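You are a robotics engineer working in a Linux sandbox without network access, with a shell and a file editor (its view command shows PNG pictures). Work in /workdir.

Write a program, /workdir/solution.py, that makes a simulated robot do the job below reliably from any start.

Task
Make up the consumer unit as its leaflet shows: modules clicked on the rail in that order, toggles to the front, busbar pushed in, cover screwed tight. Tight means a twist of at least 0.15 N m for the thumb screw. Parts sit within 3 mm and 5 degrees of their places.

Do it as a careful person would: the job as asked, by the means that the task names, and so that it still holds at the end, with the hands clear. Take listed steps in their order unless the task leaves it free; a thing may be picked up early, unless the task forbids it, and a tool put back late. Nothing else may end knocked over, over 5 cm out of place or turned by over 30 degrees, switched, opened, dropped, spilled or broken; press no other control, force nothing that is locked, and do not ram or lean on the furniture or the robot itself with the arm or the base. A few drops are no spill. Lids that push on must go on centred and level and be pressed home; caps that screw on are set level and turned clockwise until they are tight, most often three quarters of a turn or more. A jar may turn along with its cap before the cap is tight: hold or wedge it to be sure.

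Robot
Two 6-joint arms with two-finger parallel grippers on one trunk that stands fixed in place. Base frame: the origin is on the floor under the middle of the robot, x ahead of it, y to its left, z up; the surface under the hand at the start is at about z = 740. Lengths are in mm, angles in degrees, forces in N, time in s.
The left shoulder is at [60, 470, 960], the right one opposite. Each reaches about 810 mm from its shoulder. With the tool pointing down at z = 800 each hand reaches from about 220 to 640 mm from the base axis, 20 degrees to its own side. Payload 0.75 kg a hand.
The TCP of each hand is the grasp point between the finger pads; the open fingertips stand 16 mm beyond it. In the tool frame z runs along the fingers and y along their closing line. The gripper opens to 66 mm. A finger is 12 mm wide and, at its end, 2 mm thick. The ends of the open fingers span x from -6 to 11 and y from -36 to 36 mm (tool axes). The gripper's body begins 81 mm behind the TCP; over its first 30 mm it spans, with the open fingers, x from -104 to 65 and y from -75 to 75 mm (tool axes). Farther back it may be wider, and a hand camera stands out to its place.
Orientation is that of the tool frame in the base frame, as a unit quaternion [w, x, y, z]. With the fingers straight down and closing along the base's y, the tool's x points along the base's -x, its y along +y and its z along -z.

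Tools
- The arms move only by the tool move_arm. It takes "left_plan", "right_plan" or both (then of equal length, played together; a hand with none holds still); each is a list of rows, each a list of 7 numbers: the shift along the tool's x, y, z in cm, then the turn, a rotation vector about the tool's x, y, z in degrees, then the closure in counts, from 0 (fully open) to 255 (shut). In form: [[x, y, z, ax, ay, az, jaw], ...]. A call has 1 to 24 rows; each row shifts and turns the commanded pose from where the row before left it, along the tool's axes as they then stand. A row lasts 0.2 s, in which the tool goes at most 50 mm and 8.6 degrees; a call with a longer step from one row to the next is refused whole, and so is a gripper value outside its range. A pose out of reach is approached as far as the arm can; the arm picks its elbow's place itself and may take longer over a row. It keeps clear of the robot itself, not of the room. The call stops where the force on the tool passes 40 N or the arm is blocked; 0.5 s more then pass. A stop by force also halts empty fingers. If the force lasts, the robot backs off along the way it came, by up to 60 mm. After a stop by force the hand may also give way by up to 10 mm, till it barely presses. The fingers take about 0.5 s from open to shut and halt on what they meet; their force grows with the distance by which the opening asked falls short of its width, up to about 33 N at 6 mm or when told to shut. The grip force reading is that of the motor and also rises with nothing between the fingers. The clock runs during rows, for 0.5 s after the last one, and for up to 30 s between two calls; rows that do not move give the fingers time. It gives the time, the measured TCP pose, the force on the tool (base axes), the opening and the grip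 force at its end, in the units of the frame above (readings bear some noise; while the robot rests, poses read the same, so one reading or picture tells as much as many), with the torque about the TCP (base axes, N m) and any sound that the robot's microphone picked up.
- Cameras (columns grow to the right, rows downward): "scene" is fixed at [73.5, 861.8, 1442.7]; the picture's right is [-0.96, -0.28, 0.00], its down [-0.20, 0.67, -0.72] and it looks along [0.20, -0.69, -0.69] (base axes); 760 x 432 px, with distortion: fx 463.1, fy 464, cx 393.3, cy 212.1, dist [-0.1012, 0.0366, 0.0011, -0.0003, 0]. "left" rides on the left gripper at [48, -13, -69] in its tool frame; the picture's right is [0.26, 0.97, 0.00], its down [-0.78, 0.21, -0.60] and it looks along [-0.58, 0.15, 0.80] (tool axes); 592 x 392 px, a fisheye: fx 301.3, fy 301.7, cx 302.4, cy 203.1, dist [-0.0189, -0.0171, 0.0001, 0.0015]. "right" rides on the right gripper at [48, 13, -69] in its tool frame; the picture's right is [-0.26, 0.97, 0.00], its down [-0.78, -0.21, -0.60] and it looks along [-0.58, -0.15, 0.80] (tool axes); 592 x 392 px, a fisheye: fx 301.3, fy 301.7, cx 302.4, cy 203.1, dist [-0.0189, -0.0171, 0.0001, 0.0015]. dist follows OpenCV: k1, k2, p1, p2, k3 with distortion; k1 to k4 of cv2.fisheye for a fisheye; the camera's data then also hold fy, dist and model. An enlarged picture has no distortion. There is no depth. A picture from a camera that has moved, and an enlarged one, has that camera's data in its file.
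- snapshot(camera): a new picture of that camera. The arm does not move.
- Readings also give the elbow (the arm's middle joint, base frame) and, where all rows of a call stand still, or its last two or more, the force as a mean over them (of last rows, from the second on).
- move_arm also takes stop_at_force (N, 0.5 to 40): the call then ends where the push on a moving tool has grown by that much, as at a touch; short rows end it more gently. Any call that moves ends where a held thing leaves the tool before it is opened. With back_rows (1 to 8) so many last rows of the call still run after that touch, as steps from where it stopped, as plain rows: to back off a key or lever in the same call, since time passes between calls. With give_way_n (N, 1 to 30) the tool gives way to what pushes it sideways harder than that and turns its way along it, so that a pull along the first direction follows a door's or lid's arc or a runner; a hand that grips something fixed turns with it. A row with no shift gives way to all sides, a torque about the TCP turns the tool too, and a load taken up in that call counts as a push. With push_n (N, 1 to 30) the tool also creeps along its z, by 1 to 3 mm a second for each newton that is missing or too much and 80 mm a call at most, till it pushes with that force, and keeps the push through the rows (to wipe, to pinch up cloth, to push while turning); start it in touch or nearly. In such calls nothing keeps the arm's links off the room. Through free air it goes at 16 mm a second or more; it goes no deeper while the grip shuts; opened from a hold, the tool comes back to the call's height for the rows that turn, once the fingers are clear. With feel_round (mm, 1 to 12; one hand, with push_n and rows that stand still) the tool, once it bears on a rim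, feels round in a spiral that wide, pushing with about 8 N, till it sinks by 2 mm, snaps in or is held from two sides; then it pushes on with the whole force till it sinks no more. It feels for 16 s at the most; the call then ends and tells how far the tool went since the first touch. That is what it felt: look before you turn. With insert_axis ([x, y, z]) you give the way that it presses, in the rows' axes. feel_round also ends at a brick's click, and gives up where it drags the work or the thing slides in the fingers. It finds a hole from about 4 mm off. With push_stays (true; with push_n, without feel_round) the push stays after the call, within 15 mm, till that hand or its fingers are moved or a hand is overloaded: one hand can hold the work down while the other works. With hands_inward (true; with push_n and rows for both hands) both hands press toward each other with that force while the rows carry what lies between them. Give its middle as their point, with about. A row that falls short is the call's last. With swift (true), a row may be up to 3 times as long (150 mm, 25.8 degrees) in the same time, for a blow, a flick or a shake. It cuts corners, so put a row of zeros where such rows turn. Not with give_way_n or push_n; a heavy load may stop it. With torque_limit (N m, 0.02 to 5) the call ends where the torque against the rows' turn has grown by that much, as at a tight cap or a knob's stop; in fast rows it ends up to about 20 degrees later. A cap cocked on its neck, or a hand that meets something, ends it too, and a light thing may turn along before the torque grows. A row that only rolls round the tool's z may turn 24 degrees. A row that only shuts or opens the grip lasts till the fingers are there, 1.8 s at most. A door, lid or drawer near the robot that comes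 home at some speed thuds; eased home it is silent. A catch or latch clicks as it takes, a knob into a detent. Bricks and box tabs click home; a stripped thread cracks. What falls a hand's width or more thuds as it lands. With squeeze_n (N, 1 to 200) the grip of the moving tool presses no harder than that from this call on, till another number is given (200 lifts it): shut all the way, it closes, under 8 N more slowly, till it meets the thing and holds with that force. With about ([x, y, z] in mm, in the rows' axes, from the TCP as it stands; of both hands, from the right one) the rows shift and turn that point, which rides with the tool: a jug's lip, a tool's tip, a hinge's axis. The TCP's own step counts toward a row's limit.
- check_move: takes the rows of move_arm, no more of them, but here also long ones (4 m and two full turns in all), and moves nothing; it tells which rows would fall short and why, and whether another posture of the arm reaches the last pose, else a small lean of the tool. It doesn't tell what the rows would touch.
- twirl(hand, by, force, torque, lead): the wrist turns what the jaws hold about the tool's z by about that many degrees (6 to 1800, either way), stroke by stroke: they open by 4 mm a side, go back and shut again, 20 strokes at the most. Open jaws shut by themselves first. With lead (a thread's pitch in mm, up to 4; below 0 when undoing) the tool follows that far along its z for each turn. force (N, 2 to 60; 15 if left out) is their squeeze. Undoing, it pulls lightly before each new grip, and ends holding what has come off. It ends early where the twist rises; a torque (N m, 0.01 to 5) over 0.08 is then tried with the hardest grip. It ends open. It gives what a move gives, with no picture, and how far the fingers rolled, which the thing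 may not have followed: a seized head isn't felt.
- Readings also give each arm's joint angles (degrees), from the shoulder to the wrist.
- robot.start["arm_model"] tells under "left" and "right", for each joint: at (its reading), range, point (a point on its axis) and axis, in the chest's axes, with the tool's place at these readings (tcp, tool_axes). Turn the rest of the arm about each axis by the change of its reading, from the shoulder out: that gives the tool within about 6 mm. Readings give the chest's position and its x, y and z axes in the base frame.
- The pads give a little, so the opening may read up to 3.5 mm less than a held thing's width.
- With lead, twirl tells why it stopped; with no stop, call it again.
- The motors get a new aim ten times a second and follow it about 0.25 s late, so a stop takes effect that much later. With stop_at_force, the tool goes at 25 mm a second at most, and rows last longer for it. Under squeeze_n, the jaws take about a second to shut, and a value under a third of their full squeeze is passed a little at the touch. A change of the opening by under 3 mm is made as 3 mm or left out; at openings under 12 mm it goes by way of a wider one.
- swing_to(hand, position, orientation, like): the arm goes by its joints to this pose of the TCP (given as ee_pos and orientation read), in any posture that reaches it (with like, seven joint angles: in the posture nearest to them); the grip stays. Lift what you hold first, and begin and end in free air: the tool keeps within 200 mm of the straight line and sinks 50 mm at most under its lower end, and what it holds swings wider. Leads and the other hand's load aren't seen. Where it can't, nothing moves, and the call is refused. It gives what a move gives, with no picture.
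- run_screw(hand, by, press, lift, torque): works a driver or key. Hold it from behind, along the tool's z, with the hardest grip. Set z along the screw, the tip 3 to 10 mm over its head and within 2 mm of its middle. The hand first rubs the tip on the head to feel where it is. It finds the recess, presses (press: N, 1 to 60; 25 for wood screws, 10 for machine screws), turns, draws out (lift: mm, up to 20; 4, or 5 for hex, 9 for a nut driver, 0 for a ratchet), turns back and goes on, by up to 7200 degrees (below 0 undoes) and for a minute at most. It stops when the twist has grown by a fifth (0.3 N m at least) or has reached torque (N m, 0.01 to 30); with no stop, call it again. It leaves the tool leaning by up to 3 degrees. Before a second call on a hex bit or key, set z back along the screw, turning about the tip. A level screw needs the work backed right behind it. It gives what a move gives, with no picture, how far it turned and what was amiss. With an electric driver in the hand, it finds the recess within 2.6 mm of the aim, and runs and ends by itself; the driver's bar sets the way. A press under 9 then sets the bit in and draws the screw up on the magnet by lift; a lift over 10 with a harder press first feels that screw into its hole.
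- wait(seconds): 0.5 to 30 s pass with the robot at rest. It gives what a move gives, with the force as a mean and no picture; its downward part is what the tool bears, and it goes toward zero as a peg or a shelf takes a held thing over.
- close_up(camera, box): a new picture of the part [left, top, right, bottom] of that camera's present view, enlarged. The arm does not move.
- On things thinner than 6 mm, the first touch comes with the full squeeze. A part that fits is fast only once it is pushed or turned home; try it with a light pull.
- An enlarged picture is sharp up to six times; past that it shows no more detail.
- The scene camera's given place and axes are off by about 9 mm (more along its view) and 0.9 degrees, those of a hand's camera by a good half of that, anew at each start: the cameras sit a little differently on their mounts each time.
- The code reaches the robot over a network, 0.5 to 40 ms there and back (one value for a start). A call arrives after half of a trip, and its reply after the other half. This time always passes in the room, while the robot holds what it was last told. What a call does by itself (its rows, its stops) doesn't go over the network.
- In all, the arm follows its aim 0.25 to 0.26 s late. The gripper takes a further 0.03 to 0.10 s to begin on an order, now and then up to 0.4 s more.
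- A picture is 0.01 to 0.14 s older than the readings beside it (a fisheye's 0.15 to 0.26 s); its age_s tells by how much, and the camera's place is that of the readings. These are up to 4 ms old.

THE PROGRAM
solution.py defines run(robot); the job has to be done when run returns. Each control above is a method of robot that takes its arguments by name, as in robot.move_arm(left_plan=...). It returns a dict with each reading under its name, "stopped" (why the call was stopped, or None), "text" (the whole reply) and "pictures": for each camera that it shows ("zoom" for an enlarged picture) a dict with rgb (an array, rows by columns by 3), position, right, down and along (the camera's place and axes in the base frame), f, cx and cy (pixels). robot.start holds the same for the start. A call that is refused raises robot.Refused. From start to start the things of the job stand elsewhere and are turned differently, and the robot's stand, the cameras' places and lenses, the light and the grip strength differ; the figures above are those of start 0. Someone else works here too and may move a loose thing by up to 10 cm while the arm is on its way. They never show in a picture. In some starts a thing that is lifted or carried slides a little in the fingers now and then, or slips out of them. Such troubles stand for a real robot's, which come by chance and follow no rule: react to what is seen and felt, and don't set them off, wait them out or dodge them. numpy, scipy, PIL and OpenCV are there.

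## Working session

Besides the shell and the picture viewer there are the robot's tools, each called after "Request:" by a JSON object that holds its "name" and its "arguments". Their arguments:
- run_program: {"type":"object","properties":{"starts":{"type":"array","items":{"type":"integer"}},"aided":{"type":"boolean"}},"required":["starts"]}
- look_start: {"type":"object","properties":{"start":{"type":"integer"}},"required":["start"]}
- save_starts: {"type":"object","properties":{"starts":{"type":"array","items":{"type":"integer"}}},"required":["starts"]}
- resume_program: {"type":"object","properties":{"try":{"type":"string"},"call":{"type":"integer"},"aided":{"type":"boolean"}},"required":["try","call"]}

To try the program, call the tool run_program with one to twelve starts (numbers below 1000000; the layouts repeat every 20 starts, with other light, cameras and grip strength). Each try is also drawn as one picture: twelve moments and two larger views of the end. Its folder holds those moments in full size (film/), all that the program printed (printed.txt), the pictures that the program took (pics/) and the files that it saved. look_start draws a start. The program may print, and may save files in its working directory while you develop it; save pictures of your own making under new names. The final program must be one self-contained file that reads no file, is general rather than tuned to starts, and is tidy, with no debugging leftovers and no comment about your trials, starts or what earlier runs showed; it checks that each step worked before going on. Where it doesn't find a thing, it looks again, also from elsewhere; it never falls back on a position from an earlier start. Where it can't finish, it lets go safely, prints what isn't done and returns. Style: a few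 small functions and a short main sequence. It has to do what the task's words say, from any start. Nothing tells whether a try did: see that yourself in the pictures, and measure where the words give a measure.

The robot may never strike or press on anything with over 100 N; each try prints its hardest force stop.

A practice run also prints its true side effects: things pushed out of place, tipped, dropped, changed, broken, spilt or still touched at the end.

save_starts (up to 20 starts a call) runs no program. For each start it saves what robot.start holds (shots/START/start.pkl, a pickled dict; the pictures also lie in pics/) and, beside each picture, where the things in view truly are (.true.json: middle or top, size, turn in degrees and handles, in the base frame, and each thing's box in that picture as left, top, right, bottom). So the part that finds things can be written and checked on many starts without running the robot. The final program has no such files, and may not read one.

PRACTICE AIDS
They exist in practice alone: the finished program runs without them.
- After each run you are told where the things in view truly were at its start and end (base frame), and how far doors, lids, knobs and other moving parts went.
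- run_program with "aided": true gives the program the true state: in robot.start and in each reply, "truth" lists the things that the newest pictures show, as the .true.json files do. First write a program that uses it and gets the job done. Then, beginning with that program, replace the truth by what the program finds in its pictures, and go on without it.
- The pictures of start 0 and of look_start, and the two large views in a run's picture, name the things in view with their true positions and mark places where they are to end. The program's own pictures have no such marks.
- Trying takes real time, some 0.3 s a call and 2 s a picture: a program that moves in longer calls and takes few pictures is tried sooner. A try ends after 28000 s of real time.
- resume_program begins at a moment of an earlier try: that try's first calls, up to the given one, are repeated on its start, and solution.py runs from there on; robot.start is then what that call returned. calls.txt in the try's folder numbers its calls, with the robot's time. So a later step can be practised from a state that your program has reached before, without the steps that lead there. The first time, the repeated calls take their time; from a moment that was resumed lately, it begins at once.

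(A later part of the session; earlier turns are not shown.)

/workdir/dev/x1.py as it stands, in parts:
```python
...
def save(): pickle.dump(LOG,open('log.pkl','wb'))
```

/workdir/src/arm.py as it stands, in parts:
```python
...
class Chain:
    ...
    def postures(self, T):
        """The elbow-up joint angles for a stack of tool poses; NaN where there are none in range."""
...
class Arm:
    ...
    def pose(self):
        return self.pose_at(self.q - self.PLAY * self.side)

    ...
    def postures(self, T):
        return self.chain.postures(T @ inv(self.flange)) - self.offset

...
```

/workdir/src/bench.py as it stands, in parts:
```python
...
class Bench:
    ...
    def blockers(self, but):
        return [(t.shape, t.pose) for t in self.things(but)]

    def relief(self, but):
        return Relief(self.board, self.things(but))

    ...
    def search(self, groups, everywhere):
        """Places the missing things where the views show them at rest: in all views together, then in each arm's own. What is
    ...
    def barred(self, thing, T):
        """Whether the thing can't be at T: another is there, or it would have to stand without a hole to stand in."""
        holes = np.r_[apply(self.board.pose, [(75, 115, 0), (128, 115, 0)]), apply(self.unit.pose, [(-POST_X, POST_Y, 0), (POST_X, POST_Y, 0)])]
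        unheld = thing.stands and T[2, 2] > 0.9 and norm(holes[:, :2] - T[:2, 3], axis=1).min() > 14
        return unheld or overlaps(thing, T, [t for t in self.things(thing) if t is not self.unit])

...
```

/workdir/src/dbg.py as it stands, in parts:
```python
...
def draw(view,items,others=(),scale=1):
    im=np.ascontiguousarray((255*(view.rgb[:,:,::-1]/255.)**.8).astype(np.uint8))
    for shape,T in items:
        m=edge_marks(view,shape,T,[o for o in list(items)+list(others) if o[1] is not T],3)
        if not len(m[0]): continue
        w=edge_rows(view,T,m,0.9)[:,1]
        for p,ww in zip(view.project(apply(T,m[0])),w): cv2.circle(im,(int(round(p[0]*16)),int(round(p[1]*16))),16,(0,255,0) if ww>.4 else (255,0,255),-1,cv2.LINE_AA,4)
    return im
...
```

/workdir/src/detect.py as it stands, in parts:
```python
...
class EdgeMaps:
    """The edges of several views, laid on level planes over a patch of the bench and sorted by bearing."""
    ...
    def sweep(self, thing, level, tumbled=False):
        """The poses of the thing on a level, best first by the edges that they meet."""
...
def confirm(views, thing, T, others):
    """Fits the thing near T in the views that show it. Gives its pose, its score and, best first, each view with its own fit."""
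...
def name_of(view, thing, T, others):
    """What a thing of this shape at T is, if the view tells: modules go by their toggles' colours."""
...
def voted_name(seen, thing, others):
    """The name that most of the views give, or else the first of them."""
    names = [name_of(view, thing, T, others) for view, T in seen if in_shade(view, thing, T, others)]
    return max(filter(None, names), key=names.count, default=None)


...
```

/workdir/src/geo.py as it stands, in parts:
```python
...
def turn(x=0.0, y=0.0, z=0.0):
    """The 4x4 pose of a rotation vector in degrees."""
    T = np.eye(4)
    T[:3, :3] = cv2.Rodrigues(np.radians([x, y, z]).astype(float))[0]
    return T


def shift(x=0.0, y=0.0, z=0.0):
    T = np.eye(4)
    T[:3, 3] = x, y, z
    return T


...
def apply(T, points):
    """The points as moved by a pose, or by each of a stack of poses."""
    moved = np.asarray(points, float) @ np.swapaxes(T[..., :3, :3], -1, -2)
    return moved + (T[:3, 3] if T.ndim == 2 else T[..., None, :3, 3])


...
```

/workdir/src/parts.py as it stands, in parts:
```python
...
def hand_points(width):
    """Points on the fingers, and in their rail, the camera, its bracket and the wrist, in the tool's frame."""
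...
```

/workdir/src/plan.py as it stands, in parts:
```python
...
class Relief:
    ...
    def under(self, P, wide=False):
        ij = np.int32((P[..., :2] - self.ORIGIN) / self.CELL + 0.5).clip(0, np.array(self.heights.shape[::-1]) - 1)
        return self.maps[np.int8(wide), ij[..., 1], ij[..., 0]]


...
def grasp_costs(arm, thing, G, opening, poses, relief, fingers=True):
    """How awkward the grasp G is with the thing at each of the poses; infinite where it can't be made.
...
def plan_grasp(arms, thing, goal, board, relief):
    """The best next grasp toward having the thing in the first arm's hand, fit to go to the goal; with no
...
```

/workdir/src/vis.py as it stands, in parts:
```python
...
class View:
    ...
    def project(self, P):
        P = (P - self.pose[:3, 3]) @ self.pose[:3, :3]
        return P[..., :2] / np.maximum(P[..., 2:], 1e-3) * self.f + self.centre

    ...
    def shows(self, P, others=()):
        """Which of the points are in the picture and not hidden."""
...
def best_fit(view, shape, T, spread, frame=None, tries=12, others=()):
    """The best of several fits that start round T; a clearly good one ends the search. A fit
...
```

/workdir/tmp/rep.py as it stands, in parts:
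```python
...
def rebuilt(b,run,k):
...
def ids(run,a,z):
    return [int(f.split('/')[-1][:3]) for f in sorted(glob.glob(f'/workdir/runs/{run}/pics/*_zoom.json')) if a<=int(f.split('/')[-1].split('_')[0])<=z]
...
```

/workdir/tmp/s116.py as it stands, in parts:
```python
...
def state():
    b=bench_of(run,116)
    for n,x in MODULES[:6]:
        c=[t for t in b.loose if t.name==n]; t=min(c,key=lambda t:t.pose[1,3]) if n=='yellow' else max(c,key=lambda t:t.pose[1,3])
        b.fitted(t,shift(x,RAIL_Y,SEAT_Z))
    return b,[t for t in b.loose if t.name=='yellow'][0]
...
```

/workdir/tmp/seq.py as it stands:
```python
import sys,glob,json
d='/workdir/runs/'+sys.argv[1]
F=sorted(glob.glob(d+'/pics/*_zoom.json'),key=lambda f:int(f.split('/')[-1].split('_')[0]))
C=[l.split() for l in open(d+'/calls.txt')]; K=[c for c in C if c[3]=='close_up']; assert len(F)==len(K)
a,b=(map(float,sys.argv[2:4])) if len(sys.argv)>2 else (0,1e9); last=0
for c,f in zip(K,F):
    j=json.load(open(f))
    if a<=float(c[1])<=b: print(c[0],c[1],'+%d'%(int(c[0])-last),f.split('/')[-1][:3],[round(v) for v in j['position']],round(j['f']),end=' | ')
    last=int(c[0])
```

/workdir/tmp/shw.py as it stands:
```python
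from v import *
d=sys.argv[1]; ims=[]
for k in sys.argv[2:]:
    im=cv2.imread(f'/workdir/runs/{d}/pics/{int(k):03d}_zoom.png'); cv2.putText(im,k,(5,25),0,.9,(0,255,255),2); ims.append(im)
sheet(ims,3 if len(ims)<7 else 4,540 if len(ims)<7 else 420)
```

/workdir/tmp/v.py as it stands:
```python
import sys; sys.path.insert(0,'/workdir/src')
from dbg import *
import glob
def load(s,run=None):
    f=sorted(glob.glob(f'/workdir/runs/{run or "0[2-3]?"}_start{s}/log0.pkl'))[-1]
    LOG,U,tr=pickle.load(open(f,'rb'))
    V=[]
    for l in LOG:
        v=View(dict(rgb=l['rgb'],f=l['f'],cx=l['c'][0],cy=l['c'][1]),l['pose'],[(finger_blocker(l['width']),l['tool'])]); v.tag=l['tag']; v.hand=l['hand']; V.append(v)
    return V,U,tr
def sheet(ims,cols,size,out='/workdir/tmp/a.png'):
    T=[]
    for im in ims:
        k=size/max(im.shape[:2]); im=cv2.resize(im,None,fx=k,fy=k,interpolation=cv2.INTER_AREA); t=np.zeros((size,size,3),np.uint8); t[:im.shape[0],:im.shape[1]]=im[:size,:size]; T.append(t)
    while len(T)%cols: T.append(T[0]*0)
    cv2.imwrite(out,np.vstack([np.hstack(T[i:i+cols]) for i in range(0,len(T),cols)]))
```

View /workdir/tmp/a.png

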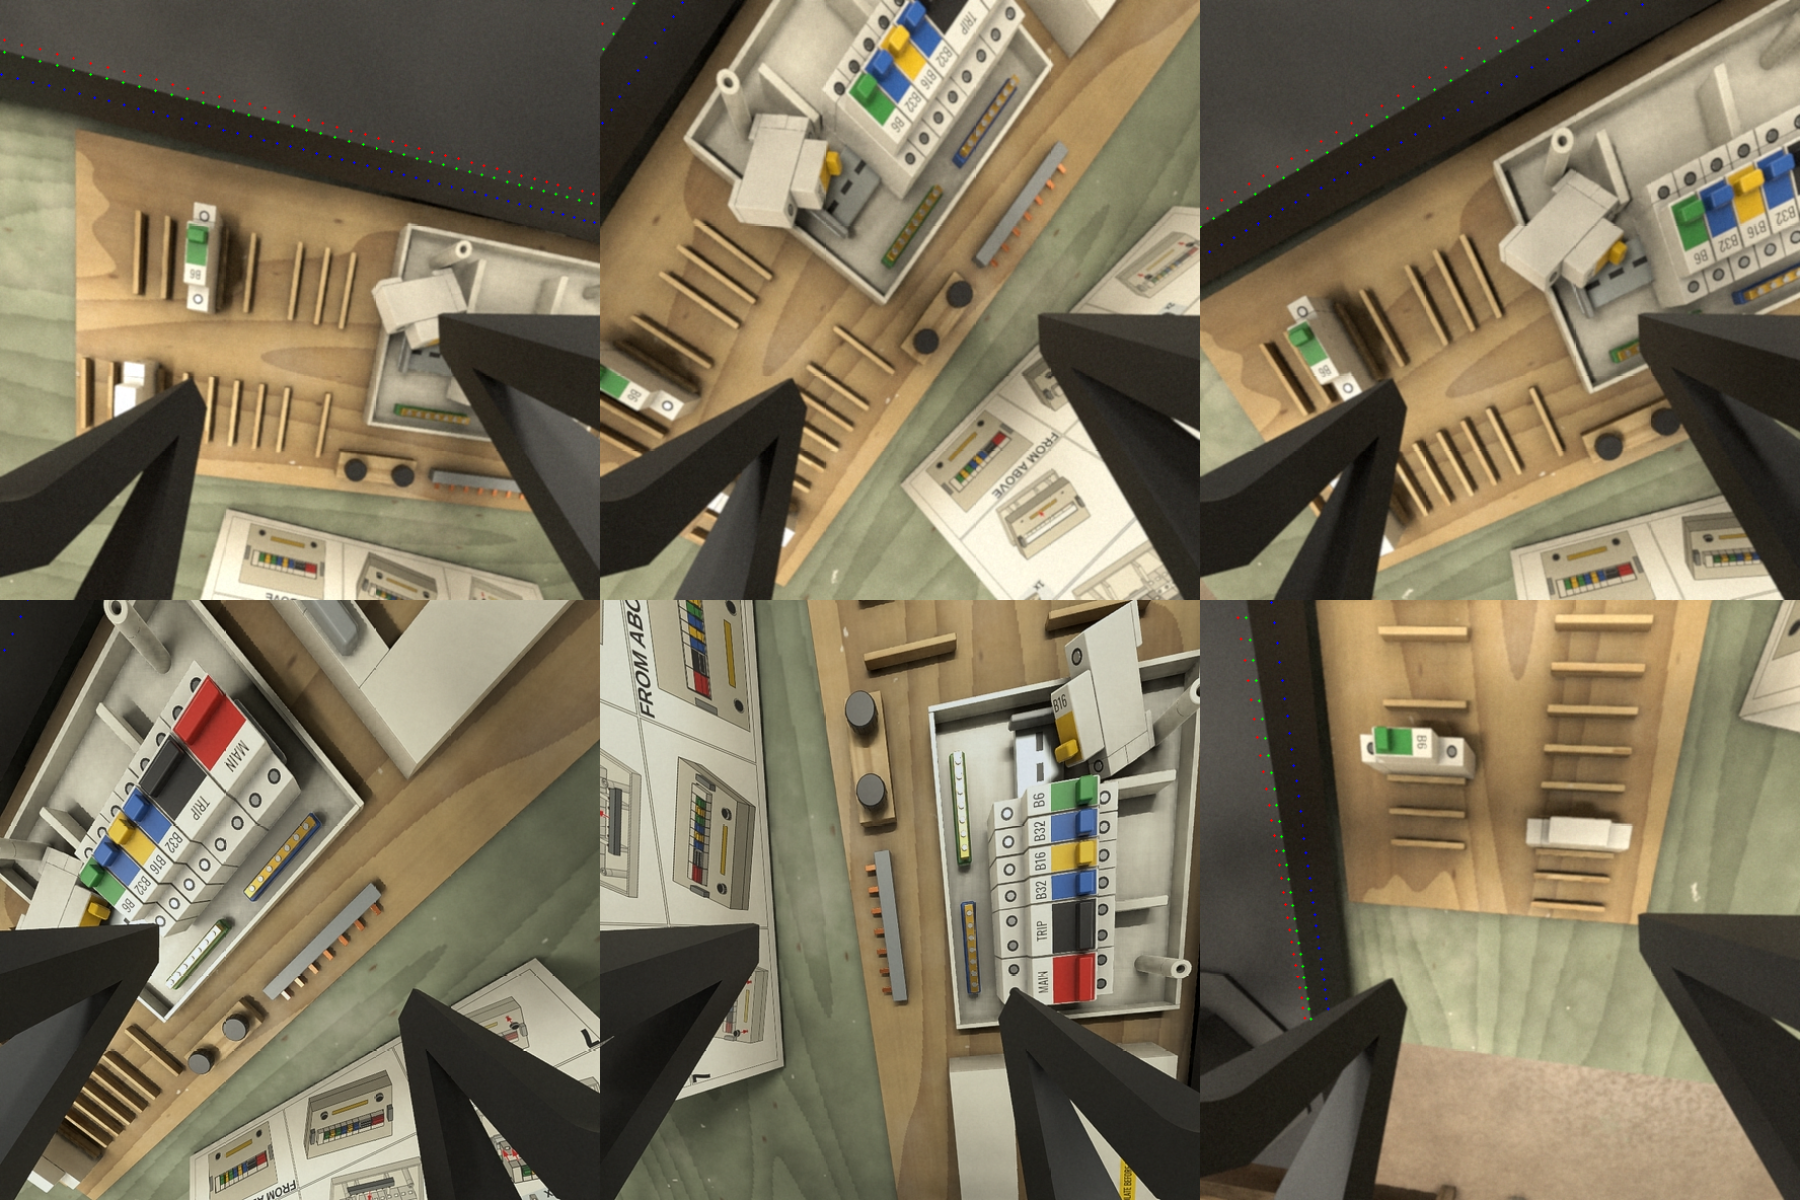

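```bash
cd /workdir/tmp; cat > p1.py <<'E'
from s116 import *
dbg.log=print
b,y=state()
y.pose=shift(290,60,800); y.lost=True
V=[rebuilt(b,run,k) for k in ids(run,460,476)]
b.search([[v for v in V if v.hand==h] for h in('left','right')],False)
print(y.lost,pv(y.pose),apply(y.pose,y.middle),y.pose[:3,:3])
pickle.dump(b,open('b116_in.pkl','wb'))
def why(b,y):
    rel=b.relief(y)
    for a in b.arms:
        for g in y.grasps:
            T=y.pose@g.pose
            if T[2,2]>-.35: continue
            c=grasp_costs(a,y,g.pose,g.opening,y.pose[None],rel)[0]
            pts=hand_points(g.opening); P=apply(T,pts); need=np.interp(pts[:,2],[-81,0],[10,1.5]); m=P[:,2]-rel.under(P,pts[:,2]<-60)-need
            print(a.hand,'span',round(g.span),'z',T[:3,2].round(2),'cost %.1f'%c,'q',a.postures(T).round(),'worst %.1f'%m.min(),pts[m.argmin()].round())
why(b,y)
print(plan_grasp(b.arms,y,b.unit.pose@shift(54,RAIL_Y,SEAT_Z),b.board,b.relief(y)))
E
python3 p1.py | cut -c1-200 | head -70
```

```text
True [290.  60. 800.   0.   0.   0.] [290.  60. 836.] [[1. 0. 0.]
 [0. 1. 0.]
 [0. 0. 1.]]
left span 45 z [-0.  0. -1.] cost 0.2 q [  60.   29.   86.    2.   65. -116.] worst 13.8 [ -2. -31.  16.]
left span 45 z [ 0.  0. -1.] cost 0.1 q [60. 29. 85.  2. 65. 63.] worst 12.8 [-2. 31. 16.]
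left span 45 z [ 0.37  0.   -0.93] cost 0.2 q [ 70.  25.  97. -24.  53. -92.] worst 12.0 [ -2. -31.  16.]
left span 45 z [ 0.37  0.   -0.93] cost 0.2 q [ 69.  25.  96. -24.  53.  87.] worst 12.0 [ 8. 31. 16.]
left span 45 z [-0.37  0.   -0.93] cost 0.3 q [  53.   38.   73.   19.   82. -128.] worst 12.0 [  8. -31.  16.]
left span 45 z [-0.37  0.   -0.93] cost 0.1 q [52. 39. 72. 19. 83. 52.] worst 12.0 [-2. 31. 16.]
left span 45 z [ 0.67  0.   -0.74] cost 0.2 q [ 78.  27. 103. -52.  54. -64.] worst 12.0 [ -2. -31.  16.]
left span 45 z [ 0.67  0.   -0.74] cost 0.3 q [ 77.  26. 103. -51.  54. 114.] worst 12.0 [ 8. 31. 16.]
left span 45 z [-0.67  0.   -0.74] cost 0.3 q [  48.   50.   58.   32.  101. -131.] worst 12.0 [  8. -31.  16.]
left span 45 z [-0.67  0.   -0.74] cost 0.2 q [ 47.  51.  57.  32. 101.  49.] worst 12.0 [-2. 31. 16.]
left span 45 z [ 0.82  0.   -0.57] cost inf q [ 82.  31. 105. -66.  61. -49.] worst -17.1 [-118.  -26. -120.]
left span 45 z [ 0.82  0.   -0.57] cost 0.4 q [ 82.  30. 105. -66.  61. 130.] worst 11.7 [ 8. 31. 16.]
left span 45 z [-0.82  0.   -0.57] cost 1.1 q [  45.   59.   47.   41.  112. -129.] worst 11.7 [  8. -31.  16.]
left span 45 z [-0.82  0.   -0.57] cost 2.4 q [ 45.  60.  46.  41. 113.  51.] worst 11.7 [-2. 31. 16.]
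left span 45 z [ 0.93  0.   -0.37] cost inf q [ 85.  36. 105. -77.  70. -38.] worst -56.3 [-118.  -26. -120.]
left span 45 z [ 0.93  0.   -0.37] cost inf q [ 85.  35. 105. -77.  70. 141.] worst -11.9 [  67.  -27. -100.]
left span 45 z [-0.93  0.   -0.37] cost inf q [nan nan nan nan nan nan] worst 12.2 [  8. -31.  16.]
left span 45 z [-0.93  0.   -0.37] cost inf q [nan nan nan nan nan nan] worst 11.7 [-104.  -26. -104.]
left span 17 z [-0. -0. -1.] cost 0.1 q [ 60.  30.  85.   2.  64. -26.] worst 51.1 [ 16.  16. -24.]
left span 17 z [ 0.  0. -1.] cost 0.3 q [ 60.  29.  87.   2.  63. 154.] worst 37.6 [-12. -16.  -9.]
left span 17 z [ 0.    0.37 -0.93] cost 0.1 q [ 65.  46.  60.  -7.  93. -21.] worst 69.0 [-2. 16. 16.]
left span 17 z [ 0.    0.37 -0.93] cost 2.3 q [ 64.  45.  63.  -7.  92. 159.] worst 69.0 [  8. -16.  16.]
left span 17 z [-0.   -0.37 -0.93] cost 0.1 q [ 55.  21. 105.  22.  37. -46.] worst 21.9 [10. 16.  4.]
left span 17 z [-0.   -0.37 -0.93] cost 0.3 q [ 54.  20. 107.  23.  36. 132.] worst 21.2 [ -7. -16.   4.]
left span 17 z [ 0.    0.71 -0.71] cost inf q [nan nan nan nan nan nan] worst 67.3 [-2. 16. 16.]
left span 17 z [ 0.    0.71 -0.71] cost inf q [nan nan nan nan nan nan] worst 67.3 [  8. -16.  16.]
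left span 17 z [-0.   -0.71 -0.71] cost 19.2 q [  48.   19.  121.   85.   28. -112.] worst 11.8 [ 67.   0. -68.]
left span 17 z [-0.   -0.71 -0.71] cost 20.6 q [ 48.  19. 122.  88.  28.  66.] worst 6.2 [-104.    0. -104.]
right span 45 z [-0.  0. -1.] cost 4.0 q [  66.   54.   40.   -0.   85. -109.] worst 13.8 [ -2. -31.  16.]
right span 45 z [ 0.  0. -1.] cost 4.6 q [66. 55. 40. -0. 86. 71.] worst 12.8 [-2. 31. 16.]
right span 45 z [ 0.37  0.   -0.93] cost 0.2 q [ 74.  47.  58. -23.  70. -95.] worst 12.0 [ -2. -31.  16.]
right span 45 z [ 0.37  0.   -0.93] cost 0.2 q [ 74.  47.  57. -22.  71.  84.] worst 12.0 [ 8. 31. 16.]
right span 45 z [-0.37  0.   -0.93] cost inf q [nan nan nan nan nan nan] worst 12.0 [  8. -31.  16.]
right span 45 z [-0.37  0.   -0.93] cost inf q [nan nan nan nan nan nan] worst 12.0 [-2. 31. 16.]
right span 45 z [ 0.67  0.   -0.74] cost 0.2 q [ 81.  47.  66. -46.  67. -77.] worst 12.0 [ -2. -31.  16.]
right span 45 z [ 0.67  0.   -0.74] cost 0.3 q [ 80.  46.  66. -46.  67. 102.] worst 12.0 [ 8. 31. 16.]
right span 45 z [-0.67  0.   -0.74] cost inf q [nan nan nan nan nan nan] worst 12.0 [  8. -31.  16.]
right span 45 z [-0.67  0.   -0.74] cost inf q [nan nan nan nan nan nan] worst 12.0 [-2. 31. 16.]
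right span 45 z [ 0.82  0.   -0.57] cost inf q [ 84.  49.  69. -60.  70. -65.] worst -17.1 [-118.  -26. -120.]
right span 45 z [ 0.82  0.   -0.57] cost 0.3 q [ 84.  49.  68. -60.  70. 114.] worst 11.7 [ 8. 31. 16.]
right span 45 z [-0.82  0.   -0.57] cost inf q [nan nan nan nan nan nan] worst 11.7 [  8. -31.  16.]
right span 45 z [-0.82  0.   -0.57] cost inf q [nan nan nan nan nan nan] worst 11.7 [-2. 31. 16.]
right span 45 z [ 0.93  0.   -0.37] cost inf q [ 86.  54.  69. -73.  75. -56.] worst -56.3 [-118.  -26. -120.]
right span 45 z [ 0.93  0.   -0.37] cost inf q [ 86.  53.  69. -73.  75. 123.] worst -11.9 [  67.  -27. -100.]
right span 45 z [-0.93  0.   -0.37] cost inf q [nan nan nan nan nan nan] worst 12.2 [  8. -31.  16.]
right span 45 z [-0.93  0.   -0.37] cost inf q [nan nan nan nan nan nan] worst 11.7 [-104.  -26. -104.]
right span 17 z [-0. -0. -1.] cost 3.6 q [ 66.  53.  43.  -0.  83. 161.] worst 51.1 [ 16.  16. -24.]
right span 17 z [ 0.  0. -1.] cost 4.0 q [ 66.  56.  39.  -0.  85. -19.] worst 37.6 [-12. -16.  -9.]
right span 17 z [ 0.    0.37 -0.93] cost 0.3 q [ 62.  37.  78.  14.  46. 149.] worst 69.0 [-2. 16. 16.]
right span 17 z [ 0.    0.37 -0.93] cost 0.1 q [ 63.  38.  76.  13.  47. -30.] worst 69.0 [  8. -16.  16.]
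right span 17 z [-0.   -0.37 -0.93] cost inf q [nan nan nan nan nan nan] worst 21.9 [10. 16.  4.]
right span 17 z [-0.   -0.37 -0.93] cost inf q [nan nan nan nan nan nan] worst 21.2 [ -7. -16.   4.]
right span 17 z [ 0.    0.71 -0.71] cost 0.9 q [58. 32. 98. 67. 23. 96.] worst 67.3 [-2. 16. 16.]
right span 17 z [ 0.    0.71 -0.71] cost 0.8 q [ 58.  32.  97.  65.  23. -82.] worst 67.3 [  8. -16.  16.]
right span 17 z [-0.   -0.71 -0.71] cost inf q [nan nan nan nan nan nan] worst 11.8 [ 67.   0. -68.]
right span 17 z [-0.   -0.71 -0.71] cost inf q [nan nan nan nan nan nan] worst 6.2 [-104.    0. -104.]
(<arm.Arm object at 0x7f5a502af620>, Grasp(pose=array([[ 1. , -0. , -0. ,  1. ],
       [-0. , -1. ,  0. ,  0. ],
       [-0. ,  0. , -1. , 65.4],
       [ 0. ,  0. ,  0. ,  1. ]]), span=44.8, opening=62, cost=0, final=True), None)
```

```bash
cd /workdir/tmp; cat > p2.py <<'E'
from s116 import *
dbg.log=print
b,y=state()
V=[rebuilt(b,run,k) for k in ids(run,460,494)]
others=b.blockers(y); mid=np.array([270.5,22,785]); rng=np.random.default_rng(0)
v=V[7]; res=[]
for yaw in (60,70,80):
  for sgn in (90,-90):
    for fl in (0,180):
      for k in range(6):
        T=shift(*mid)@turn(*rng.normal(size=2)*15,0)@turn(z=yaw+fl+90)@turn(y=sgn)@shift(*-y.middle)
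        res.append(best_fit(v,y.shape,T,(4,4,4,8,8,8),shift(*mid),4,others))
T,s=max(res,key=lambda r:r[1]); print(s,T.round(2),apply(T,y.middle))
T,s,seen=confirm(V,y,T,others); print(s,T.round(2),apply(T,y.middle),voted_name(seen,y,others),apply(T,y.shape.P)[:,2].min()-b.level)
np.save('T116.npy',T)
ims=[]
for v in V:
    if v.shows(apply(T,y.corners)).mean()>.45:
        G,s=best_fit(v,y.shape,T,(3,3,2,2,2,2),shift(*mid),6,others); print(v.hand,v.pose[:3,3].round(),'%.2f'%s,name_of(v,y,G,others))
        im=draw(v,[(y.shape,G)],others); u,w=v.project(mid).astype(int); ims.append(im[max(w-110,0):w+110,max(u-110,0):u+110])
sheet(ims,4,400)
for c in (290,60),(200,-60),(240,-20):
  near=np.array(c)+[[-110],[110]]
  for VV in V[:8],V:
    maps=EdgeMaps(VV,near.min(0),near.max(0),2.0); P=maps.sweep(y,b.level,True); P=[G for G in P if not b.barred(y,G)]
    print(c,len(VV),[(i,(apply(G,y.middle)-apply(T,y.middle)).round(),norm(gap(T,G)[3:]).round()) for i,G in enumerate(P) if norm((apply(G,y.middle)-apply(T,y.middle))[:2])<16][:3])
E
python3 p2.py
```

```text
0.43092497637785104 [[  0.24   0.6   -0.77 299.21]
 [  0.28   0.71   0.64  -4.31]
 [  0.93  -0.37   0.01 788.17]
 [  0.     0.     0.     1.  ]] [271.64  18.84 788.51]
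0.4132645006188301 [[  0.21   0.62  -0.75 298.58]
 [  0.23   0.72   0.66  -5.38]
 [  0.95  -0.31   0.   788.54]
 [  0.     0.     0.     1.  ]] [271.48  18.32 788.67] blank 19.851455659611133
left [ 383.  160. 1103.] 0.31 blank
right [ 379. -139. 1106.] 0.34 None
right [ 316. -113. 1137.] 0.47 None
right [ 372.  -74. 1119.] 0.46 blank
right [ 344. -219. 1129.] 0.44 None
right [ 360. -209. 1114.] 0.40 black
right [ 312.  -46. 1087.] 0.37 blank
right [ 447.  -97. 1138.] 0.40 black
(290, 60) 8 [(24, array([ 1.,  6., -1.]), np.float64(146.0))]
(290, 60) 16 [(11, array([ 1.,  4., -1.]), np.float64(146.0)), (113, array([ -5., -14., -12.]), np.float64(158.0))]
(200, -60) 8 [(0, array([ 1.,  6., -1.]), np.float64(146.0))]
(200, -60) 16 [(0, array([ 1.,  4., -1.]), np.float64(146.0)), (29, array([ -5., -14., -12.]), np.float64(158.0))]
(240, -20) 8 [(2, array([ 1.,  6., -1.]), np.float64(146.0))]
(240, -20) 16 [(1, array([ 1.,  4., -1.]), np.float64(146.0)), (54, array([ -5., -14., -12.]), np.float64(158.0))]
```

View /workdir/tmp/a.png

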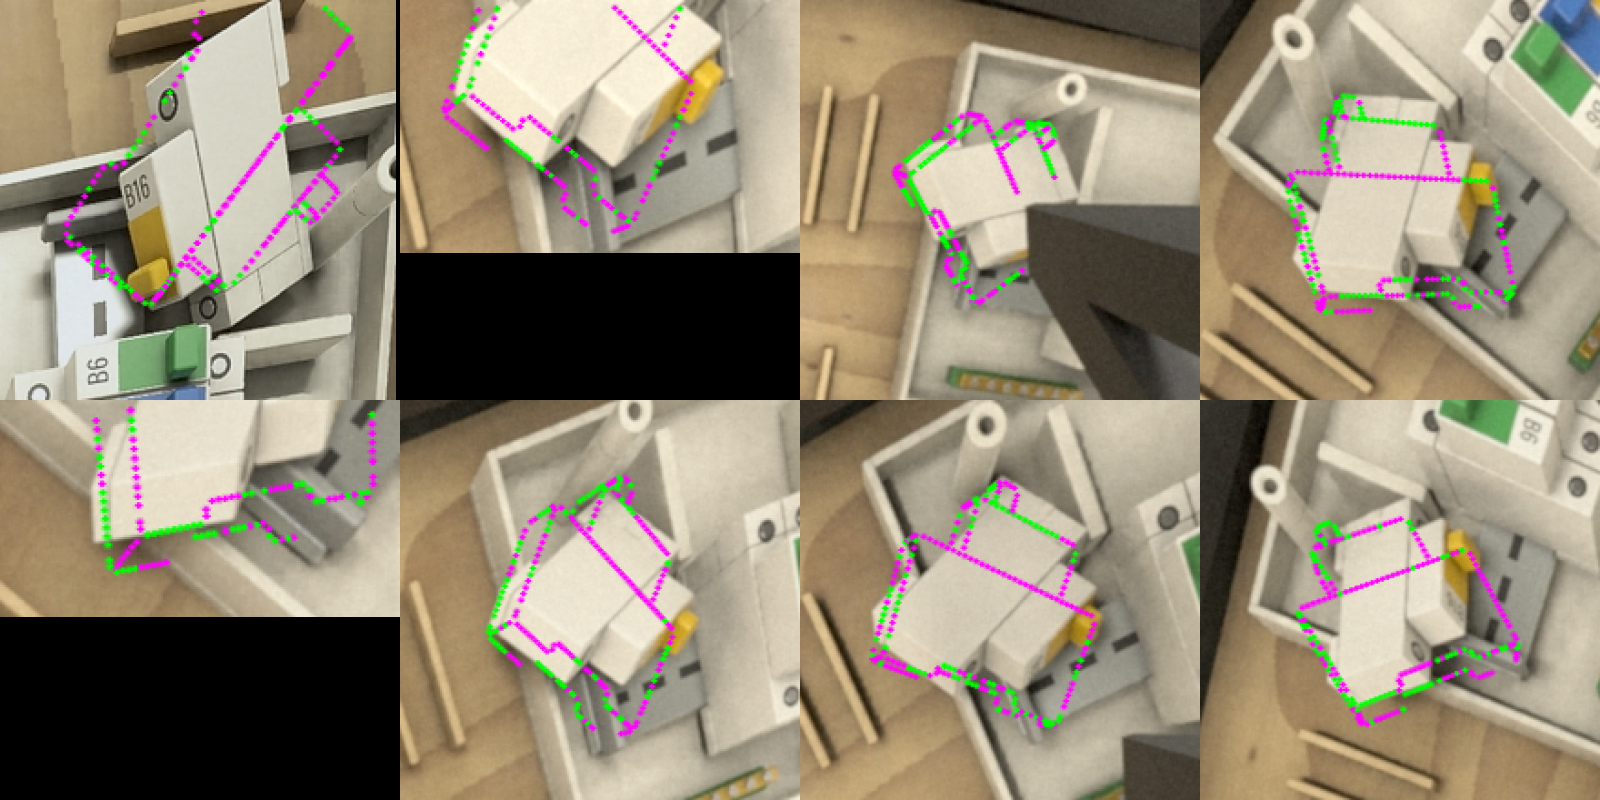

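```bash
cd /workdir/tmp; sed -i 's/y.pose=shift(290,60,800)/y.pose=shift(230,-30,800)/; s/^print(plan_grasp.*/p=plan_grasp(b.arms,y,b.unit.pose@shift(54,RAIL_Y,SEAT_Z),b.board,b.relief(y)); print(p and (p[0].hand,p[1][1:],(y.pose@p[1].pose)[:3,2]))/' p1.py; python3 p1.py | cut -c1-200 | head -70
```

```text
found yellow 0.72 0.78 [242.21   7.7  772.04 -18.95  67.51 163.16]
False [242.21   7.7  772.04 -18.95  67.51 163.16] [271.81  23.88 784.6 ] [[-0.45  0.35  0.82]
 [ 0.14 -0.88  0.45]
 [ 0.88  0.31  0.35]]
left span 45 z [-0.59 -0.47 -0.65] cost inf q [43. 47. 83. 55. 70. 32.] worst -55.9 [-12.  44.  -9.]
left span 45 z [-0.59 -0.47 -0.65] cost inf q [  44.   46.   84.   55.   69. -147.] worst -53.1 [ 12. -44.  -9.]
left span 45 z [-0.31 -0.42 -0.85] cost inf q [49. 37. 94. 44. 50. 42.] worst -46.7 [-12.  44.  -9.]
left span 45 z [-0.31 -0.42 -0.85] cost inf q [  50.   36.   94.   44.   49. -137.] worst -45.0 [ 12. -44.  -9.]
left span 45 z [-0.1  -0.37 -0.92] cost inf q [55. 32. 98. 31. 38. 57.] worst -41.9 [-12.  44.  -9.]
left span 45 z [-0.1  -0.37 -0.92] cost inf q [  55.   32.   99.   30.   38. -122.] worst -32.3 [ 12. -44.  -9.]
left span 45 z [ 0.11 -0.29 -0.95] cost inf q [ 61.  30. 101.   7.  31.  82.] worst -38.8 [-7. 38.  4.]
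left span 45 z [ 0.11 -0.29 -0.95] cost inf q [ 62.  30. 101.   6.  31. -97.] worst -12.4 [ 16. -31. -24.]
left span 45 z [ 0.45 -0.14 -0.88] cost inf q [ 71.  31. 101. -37.  37. 129.] worst -34.3 [-7. 38.  4.]
left span 45 z [ 0.45 -0.14 -0.88] cost inf q [ 72.  32. 101. -38.  37. -50.] worst -15.3 [ 10. -38.   4.]
left span 45 z [ 0.72  0.04 -0.69] cost inf q [ 80.  39.  95. -57.  57. 151.] worst -27.2 [  67.   27. -100.]
left span 45 z [ 0.72  0.04 -0.69] cost inf q [ 80.  40.  94. -57.  57. -28.] worst -51.6 [-104.  -26. -104.]
left span 17 z [-0.89 -0.09 -0.44] cost inf q [nan nan nan nan nan nan] worst -21.3 [ -25.  -78. -103.]
left span 17 z [-0.89 -0.09 -0.44] cost inf q [nan nan nan nan nan nan] worst -20.5 [  25.   78. -103.]
left span 17 z [-0.83  0.31 -0.47] cost inf q [nan nan nan nan nan nan] worst -16.7 [  0. -78. -81.]
left span 17 z [-0.83  0.31 -0.47] cost inf q [nan nan nan nan nan nan] worst -13.1 [  25.   78. -103.]
right span 45 z [-0.59 -0.47 -0.65] cost inf q [nan nan nan nan nan nan] worst -55.9 [-12.  44.  -9.]
right span 45 z [-0.59 -0.47 -0.65] cost inf q [nan nan nan nan nan nan] worst -53.1 [ 12. -44.  -9.]
right span 45 z [-0.31 -0.42 -0.85] cost inf q [nan nan nan nan nan nan] worst -46.7 [-12.  44.  -9.]
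right span 45 z [-0.31 -0.42 -0.85] cost inf q [nan nan nan nan nan nan] worst -45.0 [ 12. -44.  -9.]
right span 45 z [-0.1  -0.37 -0.92] cost inf q [nan nan nan nan nan nan] worst -41.9 [-12.  44.  -9.]
right span 45 z [-0.1  -0.37 -0.92] cost inf q [nan nan nan nan nan nan] worst -32.3 [ 12. -44.  -9.]
right span 45 z [ 0.11 -0.29 -0.95] cost inf q [nan nan nan nan nan nan] worst -38.8 [-7. 38.  4.]
right span 45 z [ 0.11 -0.29 -0.95] cost inf q [nan nan nan nan nan nan] worst -12.4 [ 16. -31. -24.]
right span 45 z [ 0.45 -0.14 -0.88] cost inf q [ 75.  52.  61. -30.  71.  65.] worst -34.3 [-7. 38.  4.]
right span 45 z [ 0.45 -0.14 -0.88] cost inf q [  76.   51.   62.  -30.   70. -114.] worst -15.3 [ 10. -38.   4.]
right span 45 z [ 0.72  0.04 -0.69] cost inf q [ 81.  47.  80. -57.  57.  90.] worst -27.2 [  67.   27. -100.]
right span 45 z [ 0.72  0.04 -0.69] cost inf q [ 81.  47.  81. -57.  57. -88.] worst -51.6 [-104.  -26. -104.]
right span 17 z [-0.89 -0.09 -0.44] cost inf q [nan nan nan nan nan nan] worst -21.3 [ -25.  -78. -103.]
right span 17 z [-0.89 -0.09 -0.44] cost inf q [nan nan nan nan nan nan] worst -20.5 [  25.   78. -103.]
right span 17 z [-0.83  0.31 -0.47] cost inf q [nan nan nan nan nan nan] worst -16.7 [  0. -78. -81.]
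right span 17 z [-0.83  0.31 -0.47] cost inf q [nan nan nan nan nan nan] worst -13.1 [  25.   78. -103.]
None
```

```bash
cd /workdir/tmp; python3 seq.py 043_start119 190 240; echo; python3 shw.py 043_start119 $(python3 -c "
from rep import *
print(*ids('043_start119',130,171)[-8:])")
```

```text
116 191.7 +3 140 [317, 301, 910] 309 | 125 211.9 +9 151 [384, -117, 921] 504 | 127 213.4 +2 153 [384, -114, 908] 480 | 139 227.7 +12 166 [384, -113, 1005] 221 | 142 237.5 +3 170 [323, 153, 918] 522 | 
```

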